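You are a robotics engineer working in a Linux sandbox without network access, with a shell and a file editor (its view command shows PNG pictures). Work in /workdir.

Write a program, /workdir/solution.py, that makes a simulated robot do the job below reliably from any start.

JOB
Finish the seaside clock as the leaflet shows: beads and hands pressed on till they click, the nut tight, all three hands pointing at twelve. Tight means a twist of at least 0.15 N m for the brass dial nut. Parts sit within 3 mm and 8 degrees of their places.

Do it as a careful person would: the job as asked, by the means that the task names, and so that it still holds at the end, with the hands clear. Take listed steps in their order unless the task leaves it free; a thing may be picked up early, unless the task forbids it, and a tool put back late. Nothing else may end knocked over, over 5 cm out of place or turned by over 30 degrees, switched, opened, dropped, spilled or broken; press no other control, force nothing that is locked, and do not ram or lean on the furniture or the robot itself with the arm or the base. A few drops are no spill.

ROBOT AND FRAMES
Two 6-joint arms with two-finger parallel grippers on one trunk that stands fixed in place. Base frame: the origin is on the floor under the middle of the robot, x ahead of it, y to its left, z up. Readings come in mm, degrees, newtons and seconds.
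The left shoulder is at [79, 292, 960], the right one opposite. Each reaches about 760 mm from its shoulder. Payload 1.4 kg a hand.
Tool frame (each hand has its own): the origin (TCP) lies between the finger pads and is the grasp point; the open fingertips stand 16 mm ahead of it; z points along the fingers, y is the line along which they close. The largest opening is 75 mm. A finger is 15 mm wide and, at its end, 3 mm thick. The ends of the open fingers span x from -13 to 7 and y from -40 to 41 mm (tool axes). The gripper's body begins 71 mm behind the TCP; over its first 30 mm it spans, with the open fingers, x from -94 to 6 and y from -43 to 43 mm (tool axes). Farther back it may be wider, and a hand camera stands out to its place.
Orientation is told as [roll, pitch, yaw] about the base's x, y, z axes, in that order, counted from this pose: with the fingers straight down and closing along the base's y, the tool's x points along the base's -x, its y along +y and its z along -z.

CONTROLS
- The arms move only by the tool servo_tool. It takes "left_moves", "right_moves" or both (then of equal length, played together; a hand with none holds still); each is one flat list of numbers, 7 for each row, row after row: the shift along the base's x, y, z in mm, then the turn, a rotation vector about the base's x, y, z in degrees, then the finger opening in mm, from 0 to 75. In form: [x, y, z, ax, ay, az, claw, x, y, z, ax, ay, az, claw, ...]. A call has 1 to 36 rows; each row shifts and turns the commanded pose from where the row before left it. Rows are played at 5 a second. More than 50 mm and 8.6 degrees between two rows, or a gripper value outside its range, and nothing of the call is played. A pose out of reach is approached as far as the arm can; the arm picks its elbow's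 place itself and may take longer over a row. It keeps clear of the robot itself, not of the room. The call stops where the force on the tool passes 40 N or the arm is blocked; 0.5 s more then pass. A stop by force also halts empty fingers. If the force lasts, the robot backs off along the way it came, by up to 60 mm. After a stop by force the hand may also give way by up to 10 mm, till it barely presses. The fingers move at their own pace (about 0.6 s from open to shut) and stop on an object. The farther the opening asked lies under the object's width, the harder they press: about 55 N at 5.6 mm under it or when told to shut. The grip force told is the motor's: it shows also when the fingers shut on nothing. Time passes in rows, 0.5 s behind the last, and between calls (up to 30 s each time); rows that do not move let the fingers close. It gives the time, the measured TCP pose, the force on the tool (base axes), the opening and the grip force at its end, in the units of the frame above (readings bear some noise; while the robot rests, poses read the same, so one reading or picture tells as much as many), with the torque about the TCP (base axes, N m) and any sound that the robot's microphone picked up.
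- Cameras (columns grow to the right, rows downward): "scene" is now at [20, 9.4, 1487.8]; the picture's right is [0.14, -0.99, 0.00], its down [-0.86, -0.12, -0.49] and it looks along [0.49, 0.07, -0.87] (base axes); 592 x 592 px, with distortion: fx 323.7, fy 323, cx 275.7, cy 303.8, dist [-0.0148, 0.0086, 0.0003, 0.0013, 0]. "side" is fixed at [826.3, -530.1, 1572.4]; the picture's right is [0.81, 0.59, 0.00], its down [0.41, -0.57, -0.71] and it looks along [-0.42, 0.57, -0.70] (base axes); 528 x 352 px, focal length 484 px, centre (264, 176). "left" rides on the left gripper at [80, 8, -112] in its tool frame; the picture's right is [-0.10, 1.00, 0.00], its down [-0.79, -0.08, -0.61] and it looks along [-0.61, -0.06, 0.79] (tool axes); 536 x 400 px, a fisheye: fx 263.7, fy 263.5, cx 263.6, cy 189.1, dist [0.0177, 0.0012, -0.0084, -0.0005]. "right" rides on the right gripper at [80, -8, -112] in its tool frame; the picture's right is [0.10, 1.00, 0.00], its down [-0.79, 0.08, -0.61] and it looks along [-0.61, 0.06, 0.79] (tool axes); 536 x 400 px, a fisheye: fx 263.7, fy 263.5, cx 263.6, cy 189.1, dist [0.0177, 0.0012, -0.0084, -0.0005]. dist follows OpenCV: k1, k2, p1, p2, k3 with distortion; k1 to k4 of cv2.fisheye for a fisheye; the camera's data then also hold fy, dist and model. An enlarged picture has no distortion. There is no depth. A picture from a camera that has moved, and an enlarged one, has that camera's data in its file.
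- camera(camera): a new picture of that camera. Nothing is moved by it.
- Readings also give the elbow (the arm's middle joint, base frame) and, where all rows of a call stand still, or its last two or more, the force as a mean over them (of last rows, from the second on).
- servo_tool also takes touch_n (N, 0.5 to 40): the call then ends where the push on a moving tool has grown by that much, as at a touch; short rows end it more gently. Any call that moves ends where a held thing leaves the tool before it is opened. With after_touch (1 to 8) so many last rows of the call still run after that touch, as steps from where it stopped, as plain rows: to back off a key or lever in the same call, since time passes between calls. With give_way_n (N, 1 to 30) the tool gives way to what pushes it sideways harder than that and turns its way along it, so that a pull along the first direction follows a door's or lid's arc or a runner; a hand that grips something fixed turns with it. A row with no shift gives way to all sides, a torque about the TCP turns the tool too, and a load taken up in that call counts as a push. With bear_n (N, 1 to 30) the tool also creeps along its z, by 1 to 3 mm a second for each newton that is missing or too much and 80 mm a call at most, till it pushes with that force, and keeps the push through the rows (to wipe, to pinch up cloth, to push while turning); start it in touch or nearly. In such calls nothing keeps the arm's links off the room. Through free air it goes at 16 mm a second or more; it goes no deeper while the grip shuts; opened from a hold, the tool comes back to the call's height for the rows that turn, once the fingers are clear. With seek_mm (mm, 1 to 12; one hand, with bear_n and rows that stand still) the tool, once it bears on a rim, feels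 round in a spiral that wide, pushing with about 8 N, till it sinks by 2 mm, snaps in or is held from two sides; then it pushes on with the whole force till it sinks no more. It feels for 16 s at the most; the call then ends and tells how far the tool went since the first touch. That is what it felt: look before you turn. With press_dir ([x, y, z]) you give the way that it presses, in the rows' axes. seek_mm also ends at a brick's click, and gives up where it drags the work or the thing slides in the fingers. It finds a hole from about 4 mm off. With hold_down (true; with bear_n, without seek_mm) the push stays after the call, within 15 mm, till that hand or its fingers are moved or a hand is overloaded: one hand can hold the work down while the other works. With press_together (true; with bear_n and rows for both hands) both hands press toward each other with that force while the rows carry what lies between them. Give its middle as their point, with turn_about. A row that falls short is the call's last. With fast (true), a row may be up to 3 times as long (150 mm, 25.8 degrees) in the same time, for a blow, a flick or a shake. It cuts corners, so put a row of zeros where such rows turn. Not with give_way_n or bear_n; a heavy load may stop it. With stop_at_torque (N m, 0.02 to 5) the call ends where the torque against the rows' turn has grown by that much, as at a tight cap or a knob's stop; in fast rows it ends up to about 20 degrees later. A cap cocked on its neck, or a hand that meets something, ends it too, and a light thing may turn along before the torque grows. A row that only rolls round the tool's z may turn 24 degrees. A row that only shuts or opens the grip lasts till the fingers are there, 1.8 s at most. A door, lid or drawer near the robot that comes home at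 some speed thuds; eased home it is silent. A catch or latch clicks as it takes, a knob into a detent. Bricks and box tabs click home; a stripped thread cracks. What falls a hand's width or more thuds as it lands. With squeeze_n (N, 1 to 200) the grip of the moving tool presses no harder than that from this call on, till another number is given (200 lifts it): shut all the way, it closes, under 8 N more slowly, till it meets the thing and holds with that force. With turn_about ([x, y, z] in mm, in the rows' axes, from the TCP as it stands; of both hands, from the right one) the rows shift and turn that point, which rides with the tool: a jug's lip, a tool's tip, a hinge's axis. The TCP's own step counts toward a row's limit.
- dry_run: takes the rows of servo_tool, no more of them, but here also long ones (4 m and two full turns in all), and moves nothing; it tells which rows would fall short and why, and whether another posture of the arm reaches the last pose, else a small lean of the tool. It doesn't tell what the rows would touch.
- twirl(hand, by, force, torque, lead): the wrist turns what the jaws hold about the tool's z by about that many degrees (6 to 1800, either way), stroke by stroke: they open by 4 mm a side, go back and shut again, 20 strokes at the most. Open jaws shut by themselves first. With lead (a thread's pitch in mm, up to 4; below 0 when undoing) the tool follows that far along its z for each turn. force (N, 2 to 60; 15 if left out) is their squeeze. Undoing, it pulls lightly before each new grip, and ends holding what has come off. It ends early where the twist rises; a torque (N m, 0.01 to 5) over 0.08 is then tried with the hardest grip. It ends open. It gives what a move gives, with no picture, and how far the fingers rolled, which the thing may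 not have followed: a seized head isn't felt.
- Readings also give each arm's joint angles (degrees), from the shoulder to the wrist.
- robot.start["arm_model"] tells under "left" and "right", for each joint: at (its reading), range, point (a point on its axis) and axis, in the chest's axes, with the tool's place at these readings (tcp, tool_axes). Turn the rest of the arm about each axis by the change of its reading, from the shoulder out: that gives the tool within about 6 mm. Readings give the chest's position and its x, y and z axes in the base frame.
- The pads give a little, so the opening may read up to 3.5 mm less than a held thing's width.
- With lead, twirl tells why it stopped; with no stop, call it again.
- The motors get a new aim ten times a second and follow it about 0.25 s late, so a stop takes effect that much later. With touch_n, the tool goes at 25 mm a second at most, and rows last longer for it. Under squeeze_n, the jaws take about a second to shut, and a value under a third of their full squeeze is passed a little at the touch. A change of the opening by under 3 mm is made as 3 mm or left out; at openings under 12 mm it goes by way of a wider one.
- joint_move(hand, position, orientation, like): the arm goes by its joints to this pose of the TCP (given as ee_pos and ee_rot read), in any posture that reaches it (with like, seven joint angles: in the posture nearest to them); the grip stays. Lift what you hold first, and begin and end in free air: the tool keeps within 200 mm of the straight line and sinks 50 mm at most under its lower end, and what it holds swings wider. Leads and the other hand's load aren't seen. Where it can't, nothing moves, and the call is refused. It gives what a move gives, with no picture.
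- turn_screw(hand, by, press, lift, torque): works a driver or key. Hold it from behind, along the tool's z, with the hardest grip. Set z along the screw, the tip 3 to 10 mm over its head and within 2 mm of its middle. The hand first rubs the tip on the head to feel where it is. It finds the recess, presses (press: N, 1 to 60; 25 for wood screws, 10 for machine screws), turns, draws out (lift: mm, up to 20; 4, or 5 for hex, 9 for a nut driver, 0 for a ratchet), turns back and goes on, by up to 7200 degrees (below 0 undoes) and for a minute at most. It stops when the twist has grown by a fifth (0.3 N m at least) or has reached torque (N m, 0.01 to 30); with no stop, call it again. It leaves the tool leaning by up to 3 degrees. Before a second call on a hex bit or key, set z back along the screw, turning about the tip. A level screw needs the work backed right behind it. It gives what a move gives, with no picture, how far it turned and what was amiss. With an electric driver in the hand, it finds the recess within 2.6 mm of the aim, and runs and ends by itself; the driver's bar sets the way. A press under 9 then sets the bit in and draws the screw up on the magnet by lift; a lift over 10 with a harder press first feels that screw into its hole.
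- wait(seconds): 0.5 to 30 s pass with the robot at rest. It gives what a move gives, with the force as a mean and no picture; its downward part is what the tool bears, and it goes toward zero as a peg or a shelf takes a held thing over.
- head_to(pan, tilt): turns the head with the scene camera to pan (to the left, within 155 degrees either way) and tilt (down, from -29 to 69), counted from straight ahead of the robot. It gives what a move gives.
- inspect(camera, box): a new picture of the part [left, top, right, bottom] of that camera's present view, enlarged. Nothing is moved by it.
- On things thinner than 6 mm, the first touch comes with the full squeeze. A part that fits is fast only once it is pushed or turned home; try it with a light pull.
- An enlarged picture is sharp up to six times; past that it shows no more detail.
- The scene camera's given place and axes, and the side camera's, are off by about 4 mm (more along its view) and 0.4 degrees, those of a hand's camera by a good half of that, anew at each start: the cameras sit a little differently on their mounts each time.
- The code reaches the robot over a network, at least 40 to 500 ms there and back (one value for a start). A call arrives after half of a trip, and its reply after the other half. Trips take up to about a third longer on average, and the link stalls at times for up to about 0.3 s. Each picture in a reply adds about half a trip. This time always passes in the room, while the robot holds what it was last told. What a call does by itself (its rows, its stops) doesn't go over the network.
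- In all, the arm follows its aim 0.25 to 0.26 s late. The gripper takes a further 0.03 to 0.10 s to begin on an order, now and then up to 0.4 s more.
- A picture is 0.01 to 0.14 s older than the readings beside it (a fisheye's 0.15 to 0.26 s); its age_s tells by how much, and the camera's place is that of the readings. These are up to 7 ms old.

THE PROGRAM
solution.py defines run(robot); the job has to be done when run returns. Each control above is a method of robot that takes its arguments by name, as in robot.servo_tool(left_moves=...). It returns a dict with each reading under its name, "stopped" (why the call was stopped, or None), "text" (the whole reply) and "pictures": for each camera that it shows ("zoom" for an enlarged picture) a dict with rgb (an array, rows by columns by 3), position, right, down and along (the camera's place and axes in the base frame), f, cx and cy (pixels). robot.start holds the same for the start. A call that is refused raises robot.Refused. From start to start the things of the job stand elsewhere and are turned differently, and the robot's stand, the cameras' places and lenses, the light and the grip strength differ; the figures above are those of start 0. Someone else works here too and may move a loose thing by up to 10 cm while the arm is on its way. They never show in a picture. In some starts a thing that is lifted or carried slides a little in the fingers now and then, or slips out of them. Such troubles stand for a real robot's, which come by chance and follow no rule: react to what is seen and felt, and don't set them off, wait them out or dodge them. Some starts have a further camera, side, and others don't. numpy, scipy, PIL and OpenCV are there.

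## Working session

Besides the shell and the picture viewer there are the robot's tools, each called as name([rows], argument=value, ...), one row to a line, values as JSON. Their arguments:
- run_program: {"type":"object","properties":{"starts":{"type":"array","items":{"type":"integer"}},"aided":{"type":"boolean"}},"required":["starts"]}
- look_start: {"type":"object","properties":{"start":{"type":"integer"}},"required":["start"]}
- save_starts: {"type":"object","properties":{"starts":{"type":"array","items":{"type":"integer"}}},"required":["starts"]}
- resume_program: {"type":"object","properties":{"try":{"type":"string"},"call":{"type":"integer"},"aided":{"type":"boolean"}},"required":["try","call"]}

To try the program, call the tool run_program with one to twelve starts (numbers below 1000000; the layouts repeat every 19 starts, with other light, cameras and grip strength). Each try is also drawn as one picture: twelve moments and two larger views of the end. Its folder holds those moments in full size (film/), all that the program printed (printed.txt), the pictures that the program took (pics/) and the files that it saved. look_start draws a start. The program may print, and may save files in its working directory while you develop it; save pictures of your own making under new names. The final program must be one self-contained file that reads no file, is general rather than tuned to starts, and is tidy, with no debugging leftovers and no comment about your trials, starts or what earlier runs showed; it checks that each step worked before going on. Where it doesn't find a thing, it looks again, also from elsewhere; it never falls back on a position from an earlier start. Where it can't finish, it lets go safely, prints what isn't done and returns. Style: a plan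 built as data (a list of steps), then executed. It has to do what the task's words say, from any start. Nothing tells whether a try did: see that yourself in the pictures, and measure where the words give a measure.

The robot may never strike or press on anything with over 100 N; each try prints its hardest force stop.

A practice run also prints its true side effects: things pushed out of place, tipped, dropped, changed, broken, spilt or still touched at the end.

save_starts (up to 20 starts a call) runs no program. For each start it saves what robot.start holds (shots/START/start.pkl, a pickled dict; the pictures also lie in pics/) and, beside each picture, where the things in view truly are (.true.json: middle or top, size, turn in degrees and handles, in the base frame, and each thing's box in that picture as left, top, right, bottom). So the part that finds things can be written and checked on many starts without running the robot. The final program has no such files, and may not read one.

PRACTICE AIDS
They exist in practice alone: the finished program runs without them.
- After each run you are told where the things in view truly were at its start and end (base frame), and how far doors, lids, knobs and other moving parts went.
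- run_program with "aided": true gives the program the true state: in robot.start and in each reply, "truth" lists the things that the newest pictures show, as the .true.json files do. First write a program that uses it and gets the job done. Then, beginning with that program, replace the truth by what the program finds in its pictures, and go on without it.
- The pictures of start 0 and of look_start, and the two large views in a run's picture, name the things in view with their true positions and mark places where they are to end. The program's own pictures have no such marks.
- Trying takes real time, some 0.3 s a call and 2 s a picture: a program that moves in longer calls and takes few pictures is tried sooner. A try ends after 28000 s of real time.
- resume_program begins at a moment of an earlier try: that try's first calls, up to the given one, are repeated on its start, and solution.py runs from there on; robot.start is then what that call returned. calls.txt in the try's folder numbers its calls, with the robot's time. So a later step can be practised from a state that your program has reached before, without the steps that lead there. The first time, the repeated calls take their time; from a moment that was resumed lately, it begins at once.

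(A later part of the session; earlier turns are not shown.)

View /workdir/runs/024_start114/film.png

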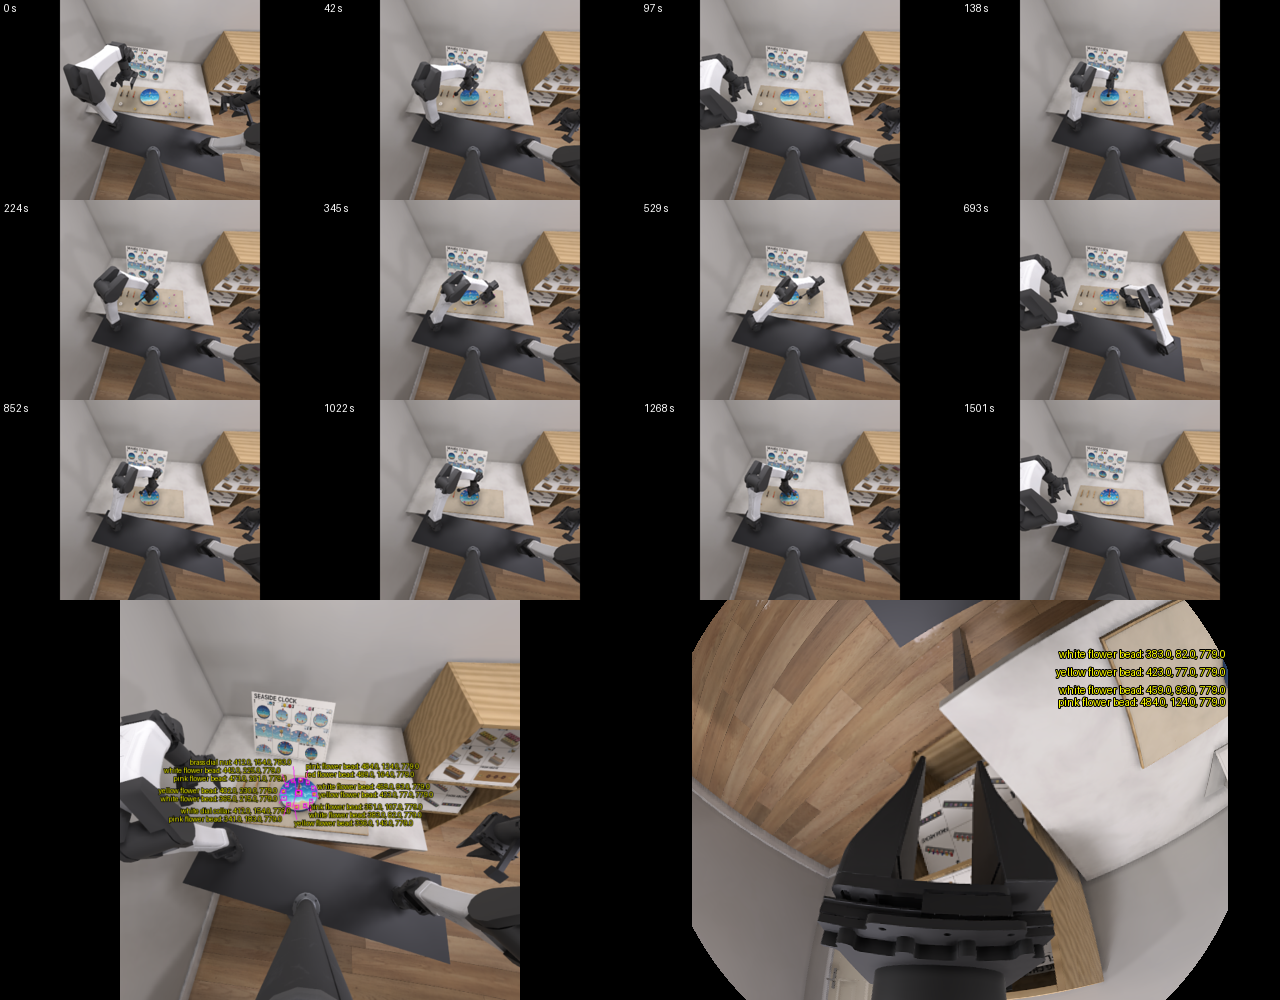

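```bash
cd /workdir; wc -l src/*.py; sh sm.sh 024_start116 2>/dev/null | head -5; cat sm.sh; cut -c1-200 runs/024_start116/log.txt | head -60
```

```text
  162 src/a_geom.py
   58 src/b_view.py
  162 src/c_edges.py
  193 src/d_dial.py
  177 src/d_parts.py
  346 src/e_arm.py
  147 src/f_bench.py
  232 src/g_plan.py
  542 src/h_job.py
   58 src/x_exp.py
 2077 total
--- runs/024_start116
red bead on pin at 12 call 46 t 61.2;find red bead s0.79 lean0 hd-120 [ 404.2 -276.8 740. ];yellow bead on pin at 3 call 125 t 142.5;find yellow bead s0.80 lean0 hd-127 [427. -38.3 751. ];yellow bead on pin at 6 call 156 t 171.7;find yellow bead s0.90 lean12 hd158 [215.3 -85.4 752.9];rest 5.0 hd 20 tilt -20 lean 8 [ 355.5 -191. 751. ];find yellow bead s0.89 lean0 hd-73 [ 351.8 -193.8 751. ];yellow bead on pin at 9 call 267 t 279.3;find yellow bead s0.77 lean0 hd-132 [ 232.5 -219.7 751. ];rest 4.6 hd 49 tilt 0 lean 4 [311.4 -14.4 751. ];find yellow bead s0.83 lean0 hd-6 [310.2 -14.4 751. ];pink bead on pin at 1 call 337 t 352.3;find pink bead s0.66 lean0 hd-60 [311. -52.3 751. ];pink bead on pin at 5 call 382 t 395.8;find pink bead s0.68 lean0 hd-21 [ 342.3 -138.4 751. ];pink bead on pin at 7 call 423 t 439.8;find pink bead s0.68 lean0 hd-25 [ 393.7 -126.2 751. ];pink bead on pin at 11 call 469 t 484.5;TROUBLE no pink bead is to be seen | call 591 pic 188 | fetch find;pink bead on pin at 11 AGAIN call 607 t 658.0;TROUBLE no pink bead is to be seen | call 734 pic 239 | fetch find;pink bead on pin at 11 AGAIN call 750 t 835.4;TROUBLE no pink bead is to be seen | call 877 pic 290 | fetch find;pink bead on pin at 11 AGAIN call 893 t 1000.6;TROUBLE no pink bead is to be seen | call 1020 pic 341 | fetch find;pink bead on pin at 11 AGAIN call 1036 t 1177.0;TROUBLE no pink bead is to be seen | call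 1163 pic 392 | fetch find;pink bead on pin at 11 AGAIN call 1179 t 1354.4;TROUBLE no pink bead is to be seen | call 1306 pic 443 | fetch find;pink bead on pin at 11 AGAIN call 1322 t 1532.6;TROUBLE no pink bead is to be seen | call 1449 pic 494 | fetch find;pink bead on pin at 11 AGAIN call 1465 t 1706.9;TROUBLE no pink bead is to be seen | call 1592 pic 545 | fetch find;END call 1608 cpu 647;

# summary of logs: sm.sh RUN [pattern]
for d in runs/$1*; do echo "--- $d"; grep -E "${2:-=====|TROUBLE|blade|INJECT|GAVE|DRAG|^ *rest|DIAL MOVED|STOPPED|END|Error|^ *find}" $d/log.txt | sed -e 's/=====//; s/ the / /g; s/ on arbor//; s/carry_out//g; s/change.*//; s/ hand//' | awk '{ $1=$1; print }' | cut -c1-${3:-110} | tr '\n' ';' | cut -c1-${4:-2500}; echo; done
 sight 6 True [-11.4   6.6  -4.3   0.4   4.3  -0.1] 
 sight 7 True [-0.2 -0.8 -1.5 -0.   0.  -0.1] 
 sight 8 True [ 0.9  0.8  0.2 -0.1 -0.1  0.1] 
 sight 9 True [0.2 0.6 0.9 0.  0.  0.1] 
 sight 10 True [ 0.4  0.3  0.6 -0.1 -0.1  0.2] 
 sight 11 True [ 1.9 -0.7 -1.4 -0.1 -0.3  0. ] 
errors left [ 0.5  0.4  0.9  2.5 -1.9 -0.1  3.5  1.2 -0.5 -1.6 -0.3 -2.1  0.   0.1  0.  -0.3] dial [380.6 108.3 773.4]
 sight 12 True [-12.4  -6.9  -4.5   0.1   1.8  -1.1] 
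 sight 13 True [ 1.3  1.6  3.7  0.4 -0.3  0.2] 
 sight 14 True [-0.2 -1.7 -0.3  0.2  0.1 -0.3] 
 sight 15 True [ 0.6  0.6  1.7  0.2 -0.4 -0.1] 
 sight 16 True [ 0.2  0.1  1.5  0.2 -0.4 -0. ] 
 sight 17 False [0. 0. 0. 0. 0. 0.] 
errors right [ -0.6   0.2   0.1   0.1   1.7  -0.9 -11.6  -6.5   0.6  -0.7  -1.1   0.2   0.4   0.2   0.    0.3] dial [380.6 108.3 773.4]
===== the red bead on the pin at 12  call 46 t 61.2
 note c0.95 y0.90/12 n0.80 y0.80 r0.79 y0.77 w0.76 w0.74 w0.74 w0.71 p0.68 p0.68 p0.66 m0.60 h0.59 s0.52
find red bead s0.79 lean0 hd-120 [ 404.2 -276.8  740. ]
way right cost 3.0 hd 4 tilt 28 pinch None direct 1.1s
 refit 29 0.66 [-0.9  0.   0.7 -0.  -0.1  0.9] tool [19.  -5.7 41.5] w 47.8
examine 28 red bead s0.79 lean0 hd-120 [ 404.2 -276.8  740. ] -> red bead s0.65 lean0 hd-12 [ 401.4 -279.9  740. ]
refit 30 0.68 [ 2.1  0.2 -1.8 -0.1 -0.1 -0. ] tool [18.9 -5.6 41.6] w 47.8
correct 1.6
settle True 1 [ 0.7 -0.5  0. ] sag 0.0
refit 31 0.46 [ 1.   1.1 -1.1 -0.  -0.1  0. ] tool [ 6.3  1.6 19.7] w 29.9
correct 0.8
refit 32 0.46 [ 0.4 -1.5 -0.  -0.  -0.1 -0. ] tool [ 6.7  0.  19.1] w 16.8
THREAD call 71
 sight 33 True [0.2 1.7 0.5 0.1 0.1 0.3] 
  refit 34 0.63 [ 0.4  0.1 -0.1 -0.6 -0.3  0. ] tool [ 6.5  0.  19.4] w 16.8
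 load True [ 1.   2.4 17.2] 
 settle False 4 [-0.9 -0.7 -4.3] sag 0.5
 sight 35 True [ 0.3 -0.2 -0.4 -0.  -0.  -0. ] 
 settle False 10 [1.4 1.8 2. ] sag 0.5
 press 3.0 [-1.7 -0.9  3.7] [0.13, -0.23, 2.15]
 sight 36 True [-0.2 -0.4 -0.1  0.   0.   0.1] 
  refit 37 0.65 [ 0.3  0.1 -0.1  0.2 -1.1  0. ] tool [ 6.2  0.1 19.6] w 16.8
 load True [-1.6 -1.1  3.5] 
 press 0 [-1.5 -0.9  4. ] [-0.21, 0.01, -0.65]
  refit 38 0.65 [ 0.2  0.1 -0.1 -0.1 -0.2 -0. ] tool [ 6.1  0.1 19.9] w 16.8
 load True [-1.  -0.6  3.8] 
 settle False 4 [-0.4  0.3  1. ] sag -0.0
 sight 39 True [-0.3  0.  -0.   0.   0.1 -0. ] 
 settle False 10 [0.3 0.2 2.7] sag 0.2
 press 3.0 [-0.8  0.   0.4] [-1.44, -1.64, 3.07]
 sight 40 True [ 0.7 -0.   0.4 -0.  -0.2 -0.1] 
  refit 41 0.57 [ 0.3  0.1 -0.3  0.4  0.3  0. ] tool [ 7.1 -0.  18.4] w 16.8
 load True [0.2 0.2 0.5] 
 press 6 [-0.4  0.2 -0.6] [1.62, 1.44, 7.73]
 press 9 [-0.9 -0.1 -1.8] [-2.55, -2.62, 9.48]
  HEARD snap
 press 12 [-1.5 -0.4 -3.3] [-0.09, -0.26, 12.69]
 press 0 [-0.2  0.6 -0.1] [-2.47, -3.02, -0.51]
 sight 42 True [ 0.3 -0.6 -1.5 -0.1  0.1  0. ] 
 refit 44 0.77 [ 0.1 -0.   0.7  0.3 -0.5 -0. ] tool [19.2 -2.3 33.5] w 28.7
on_post [ 0.1 -0.  -0.3  0.3 -0.5 -0. ]
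===== the yellow bead on the pin at 3  call 125 t 142.5
find yellow bead s0.80 lean0 hd-127 [427.  -38.3 751. ]
way right cost 0.8 hd 5 tilt 12 pinch None direct 1.6s
 refit 46 0.82 [-0.4 -0.1  0.5  0.  -0.1  0.1] tool [10.2 -0.1 46. ] w 47.6
examine 45 yellow bead s0.80 lean0 hd-127 [427.  -38.3 751. ] -> yellow bead s0.83 lean0 hd-126 [423.8 -39.  751. ]
```

```bash
cd /workdir; cat src/h_job.py
```

```text
# --------------------------------------------------------------------- job

# How far a part may be from where it is thought to be: mm along and degrees about x, y and z.
ON_GROUND = np.diag([4.0, 4.0, 0.25, 0.3, 0.3, 5.0])
BY_SIZE = np.diag([8.0, 8.0, 8.0, 0.3, 0.3, 5.0])
IN_HAND = np.diag([0.5, 0.5, 1.5, 2.0, 2.0, 3.0])
ON_POST = np.diag([0.15, 0.15, 3.0, 1.0, 1.0, 5.0])
NUDGES = [(0, 0), (0, 0), (0, 0), (0.9, 0), (-0.9, 0), (0, 0.8), (0, -0.8), (1.7, 0), (-1.7, 0), (0, 0)]
LIGHT_PUSH = 3.0
PUSHES = [(6, 9, 12, 16), (9, 16, 20, 24), (12, 20, 27, 31)]
SEATED, CLICKED = 2.4, 0.35
ASKEW = 8.0
NUT_PUSH = 10.0
# The twist asked for, and room for the wrist's own friction.
TIGHT = 0.15 + 0.1
ATTEMPTS = 8


def station(arm, outward, reach, z, tilt):
    """A tool pose on an arm's own side, at this bearing and distance from its foot."""
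    heading = outward if arm.hand == "left" else -outward
    return pose([*(SHOULDER[arm.hand] + level(heading) * reach)[:2], z], attitude(heading, tilt))


class Job:
    """Carries out the steps of the plan."""

    def __init__(self, robot):
        self.link = Link(robot)
        self.arms = [Arm(self.link, hand) for hand in HANDS]
        self.arm, self.load, self.dial, self.bench = None, None, None, None
        self.scene, self.scene_error, self.fumbled = None, None, False

    # Getting ready

    def prepare(self):
        for arm in self.arms:
            self.use(arm)
            arm.move(station(arm, 10, 240, 930, 10))
            arm.measure_mount()
        self.use(None)
        self.find_dial()
        self.bench = Bench(self.dial)
        for arm in self.arms:
            self.use(arm)
            self.calibrate()

    def use(self, arm):
        """Make this arm the working one; the other gets out of its way and out of the scene camera's."""
        if self.arm not in (None, arm):
            self.arm.travel(station(self.arm, 35, 190, 1000, 5))
        self.arm = arm

    def find_dial(self):
        for head in (None, (0, 60), (20, 55), (-20, 55), (0, 45)):
            if head:
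                self.link.call("head_to", pan=head[0], tilt=head[1])
            wide = self.link.wide("scene")
            rough = spot_dial(wide)
            if rough is None:
                continue
            self.scene, view = wide.T, self.link.enlarge("scene", wide.T, rough, 115)
            if self.dial:
                view.T = self.scene_error @ view.T
                if self.dial.follow(view, rough):
                    return
                continue
            told = view.T
            try:
                self.dial = Dial(view, rough)
            except Trouble:
                continue
            self.scene_error = view.T @ inverse(told)
            return
        raise Trouble("the dial is not to be seen")

    def calibrate(self):
        """Learn the arm's errors by sighting the dial from a fan of poses."""
        arm, side = self.arm, 1 if self.arm.hand == "left" else -1
        bearing, distance = radial(arm.hand, self.dial.centre)
        arm.claw = 75.0
        for reach, height, tilt, aside, glance in (
                (min(distance - 20, 480), 110, 15, 0, 0), (max(distance - 230, 280), 120, 25, 0, 0),
                (min(distance - 40, 430), 90, 10, 0, 25), (min(distance - 40, 420), 110, 15, 25, -25),
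                (300, 110, 20, 40, -35), (325, 65, -22, 0, 0)):
            point = SHOULDER[arm.hand] + level(bearing + side * aside) * reach
            arm.move(pose([*point[:2], DIAL_Z + height], attitude(bearing + side * glance, tilt)))
            arm.sight(self.dial, settled=False)
        if len(arm.sightings) < 3:
            raise Trouble(f"the {arm.hand} camera does not show the dial")

    # Looking

    def sight(self):
        if not self.arm.sight(self.dial):
            raise Trouble("the dial is not where it was")
        self.bench.update()

    def scene_view(self, point, radius):
        view = self.link.enlarge("scene", self.scene, apply(inverse(self.scene_error), point), radius)
        view.T = self.scene_error @ view.T
        return view

    def scene_tiles(self, xs, ys):
        self.use(None)
        points = apply(self.bench.frame, level_grid(xs, ys, 757).reshape(-1, 3))
        return [Finder(self.scene_view(point, 125), point, self.bench.ground) for point in points]

    def peer_at(self, point, kind):
        """Take in what lies round a point, with a hand's camera."""
        ways = [Way(strain(arm, self.bench, T, 60), arm, None, T) for arm in self.arms
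                for heading in headings_for(arm, point, 35) for tilt in (-28, -16, -4, 8, 20, 32)
                for T in [pinned(point, np.array([-25, 0, 75]), attitude(heading, tilt))]]
        way = cheapest(ways)
        if way.cost == np.inf:
            return
        self.use(way.arm)
        self.arm.claw = 75.0
        if self.arm.can_travel(way.goal):
            self.arm.travel(way.goal)
            finder = Finder(self.arm.look(point, 110), point, self.bench.ground)
            self.bench.note(finder.everything(90, [kind]), finder.view.eye, sure=True)

    def searches(self, kind):
        """Ever wider looks for a kind of part."""
        for ys in ((-360, -180, 0, 160, 300), (-520, 480)):
            tiles = self.scene_tiles((-125, 50), ys)
            for leaning in ([], [kind]):
                parts = [part for tile in tiles for part in tile.everything(125, leaning)]
                yield self.bench.note(parts, tiles[0].view.eye)
        doubtful = [middle_of(part) for part in self.bench.loose if part.score < SURE and part.kind.shape is kind.shape]
        sweep = level_grid((-170, -50, 70), np.arange(-420, 421, 120), 750).reshape(-1, 3)
        for point in [*doubtful, *apply(self.bench.frame, sweep)]:
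            yield self.peer_at(point, kind)

    def find(self, step):
        """The handiest loose part for a step."""
        def bother(part):
            return level_distance(middle_of(part), foot) + 3 * lean_of(part) - 300 * part.score

        foot = apply(self.dial.T, step.post.foot)
        for _ in itertools.chain([None], self.searches(step.kind)):
            parts = [part for part in self.bench.loose if part.kind is step.kind]
            if parts:
                return min(parts, key=bother)
        raise Trouble(f"no {step.kind.name} is to be seen")

    def refit(self, part, doubt, reach):
        """A part as the hand's camera shows it, near where it is thought to be."""
        hub, middle = part.kind.shape.hub, middle_of(part)
        view = self.arm.look(middle, hub.radius + reach + 4)
        coarse, fine, fits = Edges(view, middle, 3), Edges(view, middle, 8), []
        for span in (0.6, reach):
            T = coarse.search(hub, part.T, span)[1]
            ray = unit(T[:3, 3] - view.eye)
            miss, along = np.array([T[:3, 3] - part.T[:3, 3], ray]) / np.diag(doubt)[:3]
            T = fine.refine(hub, shifted(T, -ray * (miss @ along) / (along @ along)), doubt)
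            fits.append(Part(part.kind, T, (coarse.score(hub, T) + fine.score(hub, T)) / 2))
        return max(fits, key=lambda fit: (fit.score * (0.4 + colour_score(view, fit.kind, fit.T))
                                          - 0.02 * np.linalg.norm(np.cross(middle_of(fit) - middle, ray))))

    def with_blade(self, part, span):
        """A part, turned about its axis by up to span to where the hand's camera shows its blade, if it has one."""
        shape = part.kind.shape
        if shape.round:
            return part
        middle = apply(part.T, shape.blade[-1] * 0.4 * (span < 90))
        edges = Edges(self.arm.look(middle, shape.blade[-1, 0] * (0.6 + span / 300)), middle, 5)
        T = part.T
        for spins, droops in ((np.arange(-span, span, 1.0), [0]), (np.arange(-3, 3.1, 0.25), range(-4, 5, 2))):
            poses = [T @ pose([0, 0, 0], turn([0, droop, spin])) for spin in spins for droop in droops]
            T = max(poses, key=lambda T: edges.search(shape, T, 0.15)[0])
        return part._replace(T=T)

    def gauge(self, part, trust):
        """A loose part, seen anew; its apparent size also tells how high the hand truly is."""
        seen = self.refit(part, BY_SIZE, 5)
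        if seen.score < SHOWS:
            raise Trouble(f"the {part.kind.name} is not where it was")
        shift = trust * np.clip(middle_of(part) - middle_of(seen), -8, 8) * UP
        self.arm.correct(shift)
        return seen._replace(T=at_height(shifted(seen.T, shift), part.kind.shape.middle, self.arm.camera[:3, 3],
                                         middle_of(part)[2]))

    def identify(self, part, view):
        """What a close picture shows at the place of a part, or None."""
        shape, middle = part.kind.shape, middle_of(part)
        finder = Finder(view, middle, self.bench.ground, 3 if shape.round else 6, part.T[:3, 2])
        kinds = [kind for kind in KINDS if kind.shape is shape]
        seen = finder.recognise(middle, kinds, 16, least=SHOWS)
        if seen is None or seen.score < SURE or not lies_flat(part):
            seen = finder.recognise(middle, kinds, 16, True, least=SHOWS)
        return seen

    def examine(self, part):
        """Look closely at a loose part; gives what truly lies there, or None."""
        view = self.arm.look(middle_of(part), part.kind.shape.radius + 24)
        seen = self.identify(part, view)
        if seen is None:
            return self.bench.dismiss(part)
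        seen = self.with_blade(seen._replace(T=self.refit(seen, BY_SIZE, 2).T), 10)
        self.bench.forget(part)
        self.bench.note([seen], view.eye, sure=True)
        return self.bench.rested(seen, view.eye)

    def on_post(self, step):
        """The step's part if it is on its post, or None."""
        self.sight()
        shape, seat = step.kind.shape, self.dial.T @ step.pose
        low = -5.0 if step.fastening == "screw" else 0.0
        view = self.arm.look(seat[:3, 3], shape.radius + 12 + step.post.ledges[0] - step.seat)
        edges = Edges(view, seat[:3, 3], 3)
        poses = [shifted(seat, UP * z) for z in np.arange(low - 1, step.post.ledges[0] - step.seat + 1, 0.4)]
        T = max(poses, key=lambda T: edges.search(shape.hub, T, 0.6)[0] * (0.5 + colour_score(view, step.kind, T)))
        part = self.refit(Part(step.kind, T, 0.0), ON_POST, 1.5)
        shows = min(part.score, colour_score(view, step.kind, T)) > SHOWS
        return part if shows and step.gap(part) > low - 3 else None

    # Handling

    @property
    def carried(self):
        return self.load._replace(T=self.arm.tool @ self.load.T)

    def check_load(self):
        """See how the part sits in the fingers by now; tells whether it shows."""
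        seen = self.refit(self.carried, IN_HAND, 6)
        if self.arm.opening < 4:
            raise Trouble(f"the {seen.kind.name} has slipped from the fingers")
        if seen.score < SHOWS + 0.05:
            middle, across = middle_of(self.carried), self.arm.tool[:3, 1]
            tipped = [self.carried._replace(T=pinned(middle, middle, turn(across * angle)) @ self.carried.T)
                      for angle in (-30, -15, 15, 30)]
            best = max((self.refit(part, IN_HAND, 6) for part in tipped), key=lambda fit: fit.score)
            seen = best if best.score > seen.score + 0.15 else seen
        if seen.score > SHOWS:
            self.load = as_held(seen, self.arm.tool)
        return seen.score > SHOWS

    def shut_on(self, part, grip):
        self.fumbled = abs(self.arm.grip(0, rows=2) + 1.5 - grip.width(part)) > 3.5
        if self.fumbled:
            raise Trouble(f"the fingers did not shut on the {part.kind.name}")

    def approach(self, part, way):
        """Bring the open fingers over a loose part; gives it as seen from there, or None if it lies otherwise."""
        self.use(way.arm)
        self.arm.claw = 2 * part.kind.shape.radius + 2.5 * FINGER_ROOM
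        above = shifted(way.grip.on(part), 28 * UP)
        if not self.arm.can_travel(above, way.grip.on(part)):
            return None
        self.arm.travel(above)
        found = self.examine(part)
        if found is None:
            self.arm.failed_poses.append(above)
        return self.gauge(found, 0.9) if found and found.kind is part.kind and alike(found, part) else None

    def drag(self, part, rake):
        """Draw a part out of a tight place, with the fingertips following the ground."""
        arm, start = self.arm, behind(part, rake.pull)
        arm.grip(0)
        arm.move(shifted(rake.on(part), 4 * UP), speed=6)
        arm.settle(rake.on(part), rake.point, within=1.0, height=1.5)
        arm.sink(rake.point, 5)
        arm.press(rake.point, LIGHT_PUSH)
        spare = part.kind.shape.height - 4.5
        arm.trace([shifted(arm.tool, step + UP * min(self.bench.ground(start + step) + spare - rake.floor, 0))
                   for step in np.outer(np.linspace(0.06, 1, 16), rake.pull)], rake.point, LIGHT_PUSH, speed=2.5)
        arm.press(rake.point, 0)
        self.withdraw()
        arm.grip(70, rows=3)
        self.bench.forget(part)
        self.examine(part._replace(T=shifted(part.T, 0.65 * rake.pull)))

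    def pick(self, part, grip):
        """Take up a loose part."""
        arm, found = self.arm, part
        arm.claw = grip.width(part) + FINGER_ROOM
        arm.move(shifted(grip.on(part), 16 * UP), speed=10)
        arm.move(shifted(grip.on(part), 2 * UP), speed=6)
        for _ in range(4):
            arm.settle(grip.on(part), grip.point, within=0.9, height=0.7, tries=4)
            part = self.gauge(part, 0.7)
            miss = apply(arm.tool, grip.point) - apply(grip.on(part), grip.point)
            if np.hypot(*miss[:2]) < 2 and abs(miss[2]) < 1.2:
                break
        self.shut_on(part, grip)
        self.load = as_held(self.refit(part, ON_GROUND, 3), arm.tool)
        self.bench.forget(found)
        arm.move(shifted(arm.tool, 14 * UP), speed=5)

    def let_go(self):
        self.load = None
        self.arm.grip(min(self.arm.opening + FINGER_ROOM, 75.0), rows=2)

    def withdraw(self):
        self.arm.move(shifted(self.arm.tool, np.clip(TRAVEL_Z + 10 - self.arm.tool[2, 3], 0, 22) * UP), speed=8)

    def put_down(self, taker):
        """Lay the held part on a free spot, as nearly upright as the wrist allows."""
        arm, way = self.arm, way_to_rest(self.arm, self.bench, self.load, taker)
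        if way.cost == np.inf:
            raise Trouble(f"there is no room to put the {self.load.kind.name} down")
        goal = resting(self.load, way.grip.axes, way.goal)
        arm.travel(shifted(goal, 12 * UP), higher=max(goal[2, 3] - way.goal[2] - 20, 0))
        self.check_load()
        arm.move(resting(self.load, way.grip.axes, way.goal), speed=4)
        part = self.carried
        self.let_go()
        self.withdraw()
        if part.kind.shape.round or lies_flat(part):
            self.examine(part)

    def fetch(self, step):
        """Get a part for the step into the fingers, turning it over or passing it to the other arm as needed."""
        relay_cost = 4.0
        for _ in range(14):
            part = self.find(step)
            way, taker = way_to_fetch(self.arms, self.bench, part, step, relay_cost)
            if way.cost == np.inf or self.fumbled and not (lies_flat(part) and way.grip.pinch is None):
                way = way_to_drag(self.arms, self.bench, part)
            if way.cost == np.inf:
                self.fumbled = False
                self.bench.dismiss(part)
                continue
            part = self.approach(part, way)
            if part and isinstance(way.grip, Rake):
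                self.fumbled = False
                self.drag(part, way.grip)
            elif part:
                self.pick(part, way.grip)
                if way.goal is not None:
                    return
                self.put_down(taker)
                relay_cost *= 2
        raise Trouble(f"the {step.kind.name} cannot be got into a grip that fits")

    def ledge_under_load(self, step, ledges):
        """The ledge of the post at which the held part has stopped; this also tells how the part sits in the hand."""
        self.check_load()
        height, T = step.gap(self.carried), self.carried.T
        ledge = ledges[np.argmin(np.abs(ledges - height))]
        if abs(ledge - height) < 3:
            rests = at_height(T, np.zeros(3), self.arm.camera[:3, 3], T[2, 3] + ledge - height)
            self.load = as_held(self.load._replace(T=rests), self.arm.tool)
        return ledge

    def thread(self, step):
        """Lower the held part over its post, down to its seat or till it clicks, and let go of it."""
        arm, way = self.arm, way_to_seat(self.arm, self.bench, self.load, step)
        if way.cost == np.inf:
            raise Trouble(f"{step.post.name} is out of reach in this grip")
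        ledges = np.array([z - step.seat for z in step.post.ledges if z > step.seat + 2])
        ledge, pushes = ledges[0], list(PUSHES)

        def over(offset):
            return shifted(self.dial.T @ way.goal @ inverse(self.load.T), offset)

        arm.travel(over(UP * (ledge + 14)))
        self.sight()
        shows = self.check_load()
        self.load = as_held(self.with_blade(self.carried, 30), arm.tool)
        if not shows or np.inf in (way_to_seat(arm, self.bench, self.load, step).cost,
                                   strain(arm, self.bench, over(4 * UP), 2 * step.kind.shape.radius)):
            raise Trouble(f"the {step.kind.name} has shifted in the fingers")
        for nudge in NUDGES:
            point = self.load.T[:3, 3]
            slant = arm.sinking(point)[0]
            hover = UP * ledge - 2.5 * slant + turn([0, 0, tool_heading(arm.hand, arm.tool)]) @ [*nudge, 0]
            arm.settle(over(hover), point, within=1.0, height=1.0, slant=slant, tries=4)
            self.sight()
            arm.settle(over(hover), point, within=0.35, height=1.2, slant=slant)
            arm.sink(point, 6.5)
            if ledge > 6.5:
                arm.drive(arm.joints_to(over(0 * UP))[0] - arm.links, speed=3, touching=True)
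            arm.press(point, LIGHT_PUSH)
            self.sight()
            self.check_load()
            down = (step.gap(self.carried) < max(0.5 * ledges[-1], 2.6)
                    and level_distance(self.carried.T[:3, 3], apply(self.dial.T, step.post.foot)) < 2.2)
            if down and step.fastening == "click":
                down = self.press_home(pushes.pop(0))
            arm.press(point, 0)
            if down or self.clicked:
                return self.let_go()
            if not pushes:
                if step.kind.shape.through:
                    # An open hub looks alike from both sides, and clicks only the right way up.
                    self.load = self.load._replace(T=step.kind.shape.flipped(self.load.T))
                raise Trouble(f"the {step.kind.name} does not click")
            ledge = self.ledge_under_load(step, ledges)
            arm.move(shifted(arm.tool, 3 * UP), speed=3)
        raise Trouble(f"the {step.kind.name} does not go over {step.post.name}")

    # Making fast

    @property
    def clicked(self):
        return "snap" in self.link.heard

    def press_home(self, forces):
        """Push the held part down ever harder; tells whether it clicked."""
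        for force in itertools.takewhile(lambda _: not self.clicked, forces):
            self.arm.press(self.load.T[:3, 3], force)
        return self.clicked

    def seated(self, step):
        """The step's part, once it is seen or heard to be on its seat."""
        part = self.on_post(step)
        if part and step.gap(part) < SEATED:
            return part
        if not self.clicked:
            raise Trouble(f"the {step.kind.name} does not sit on {step.post.name}")
        return Part(step.kind, self.dial.T @ step.pose, 0.0)

    def take_again(self, part, grip):
        """Shut the fingers on a part that is on its post; gives the part as they hold it."""
        if not any(self.arm.settle(grip.on(part), grip.point, within=slack, height=0.8 * slack, tries=6)
                   for slack in (1.0, 1.2, 1.5)):
            raise Trouble(f"the fingers do not get round the {part.kind.name}")
        self.shut_on(part, grip)
        return as_held(part, self.arm.tool)

    def turned(self, angles):
        """The tool's pose, turned clockwise about the arbor by each of these angles."""
        axis = self.dial.centre
        return [pinned(axis, axis, turn([0, 0, -angle])) @ self.arm.tool for angle in angles]

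    def stroke(self, point, sweep):
        """Turn the held nut by this angle or till it is tight; gives the greatest twist that it took."""
        arm, first = self.arm, tool_heading(self.arm.hand, self.arm.tool)
        poses, twist = self.turned(np.arange(3, sweep + 1, 3)), 0.0
        arm.press(point, NUT_PUSH)
        try:
            arm.trace(poses, point, NUT_PUSH, stop_at_torque=TIGHT)
        except Stopped:
            self.sight()
            poses = self.turned(np.arange(2, min(sweep - first + tool_heading(arm.hand, arm.tool), 50), 2))
            arm.press(point, NUT_PUSH)
            for T in itertools.takewhile(lambda _: twist < TIGHT + 0.1, poses):
                arm.trace([T], point, NUT_PUSH)
                twist = max(twist, arm.reading("wrist_torque")[2])
        arm.press(point, 0)
        self.let_go()
        return twist

    def screw(self, step):
        """Turn the nut down onto the collar, stroke by stroke, till it is tight."""
        part = self.seated(step)
        _, arm, grip, sweep = widest_stroke(self.arms, self.bench, part)
        self.use(arm)
        arm.claw = grip.width(part) + FINGER_ROOM
        arm.travel(shifted(grip.on(part), 4 * UP))
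        for _ in range(3600 // sweep):
            twist = self.stroke(self.take_again(self.seated(step), grip).T[:3, 3], sweep)
            if twist > TIGHT and self.seated(step).T[2, 3] < DIAL_Z + COLLAR.shape.height + 0.8:
                return
            headings = np.linspace(tool_heading(arm.hand, arm.tool), grip.heading, 12)
            arm.trace([shifted(grip._replace(heading=heading).on(part), 2 * UP) for heading in headings])
        raise Trouble("the nut does not get tight")

    # Whole steps

    def resume(self, step):
        """Seat a part that an earlier attempt left on its post; tells whether there is one."""
        part = Part(step.kind, self.dial.T @ step.pose, 0.0)
        for height in (step.post.ledges[0] - step.seat + 14, 12):
            way = way_to_reach(self.arms, self.bench, part)
            self.use(way.arm)
            self.arm.claw = 75.0
            self.arm.travel(shifted(way.grip.on(part), UP * height))
            part = self.on_post(step)
            if self.clicked or part is None or step.gap(part) < (CLICKED if step.fastening == "click" else SEATED):
                return self.clicked or part is not None
            part = self.with_blade(part, 180)
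        self.arm.claw = way.grip.width(part) + FINGER_ROOM
        self.load = self.take_again(part, way.grip)
        self.withdraw()
        self.thread(step)
        return True

    def carry_out(self, step, again):
        """Do a step of the plan; gives the part in the dial's frame, as it is seen afterward."""
        if not (again and self.resume(step)):
            self.link.heard = ""
            self.fetch(step)
            self.thread(step)
        if step.fastening == "screw":
            self.screw(step)
        self.withdraw()
        if not step.kind.shape.round:
            self.arm.grip(72, rows=3)
        part = as_held(self.with_blade(self.seated(step), 40), self.dial.T)
        self.bench.fitted.append(part)
        self.bench.update()
        return part

    def recover(self):
        """Get the working hand clear and empty, and look at the bench anew."""
        arm = self.arm
        if arm and self.bench:
            if self.clicked or not self.load or arm.opening < 4:
                self.let_go()
            self.withdraw()
        if self.bench:
            self.use(None)
            self.find_dial()
            self.bench.empty_spots.clear()
            next(self.searches(None))
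        if self.load:
            self.use(arm)
            self.put_down(arm)

    def persist(self, action):
        """Do something, and again after setting things right where it goes wrong."""
        for attempt in range(ATTEMPTS):
            try:
                if attempt:
                    self.recover()
                return action(attempt > 0)
            except Trouble:
                if attempt == ATTEMPTS - 1:
                    raise


def run(robot):
    job, undone = Job(robot), list(PLAN)
    try:
        job.persist(lambda _: job.prepare())
        for step in PLAN:
            part = job.persist(lambda again: job.carry_out(step, again))
            if step.kind.shape.round or abs(heading_of(part.T[:, 0])) < ASKEW:
                undone = [other for other in undone if other is not step]
        job.persist(lambda _: job.use(None))
    except Trouble as trouble:
        print(f"Stopped: {trouble}.")
        with suppress(Trouble):
            job.recover()
            job.use(None)
    print(f"Not done: {'; '.join(map(str, undone))}." if undone else "The clock is finished.")
```

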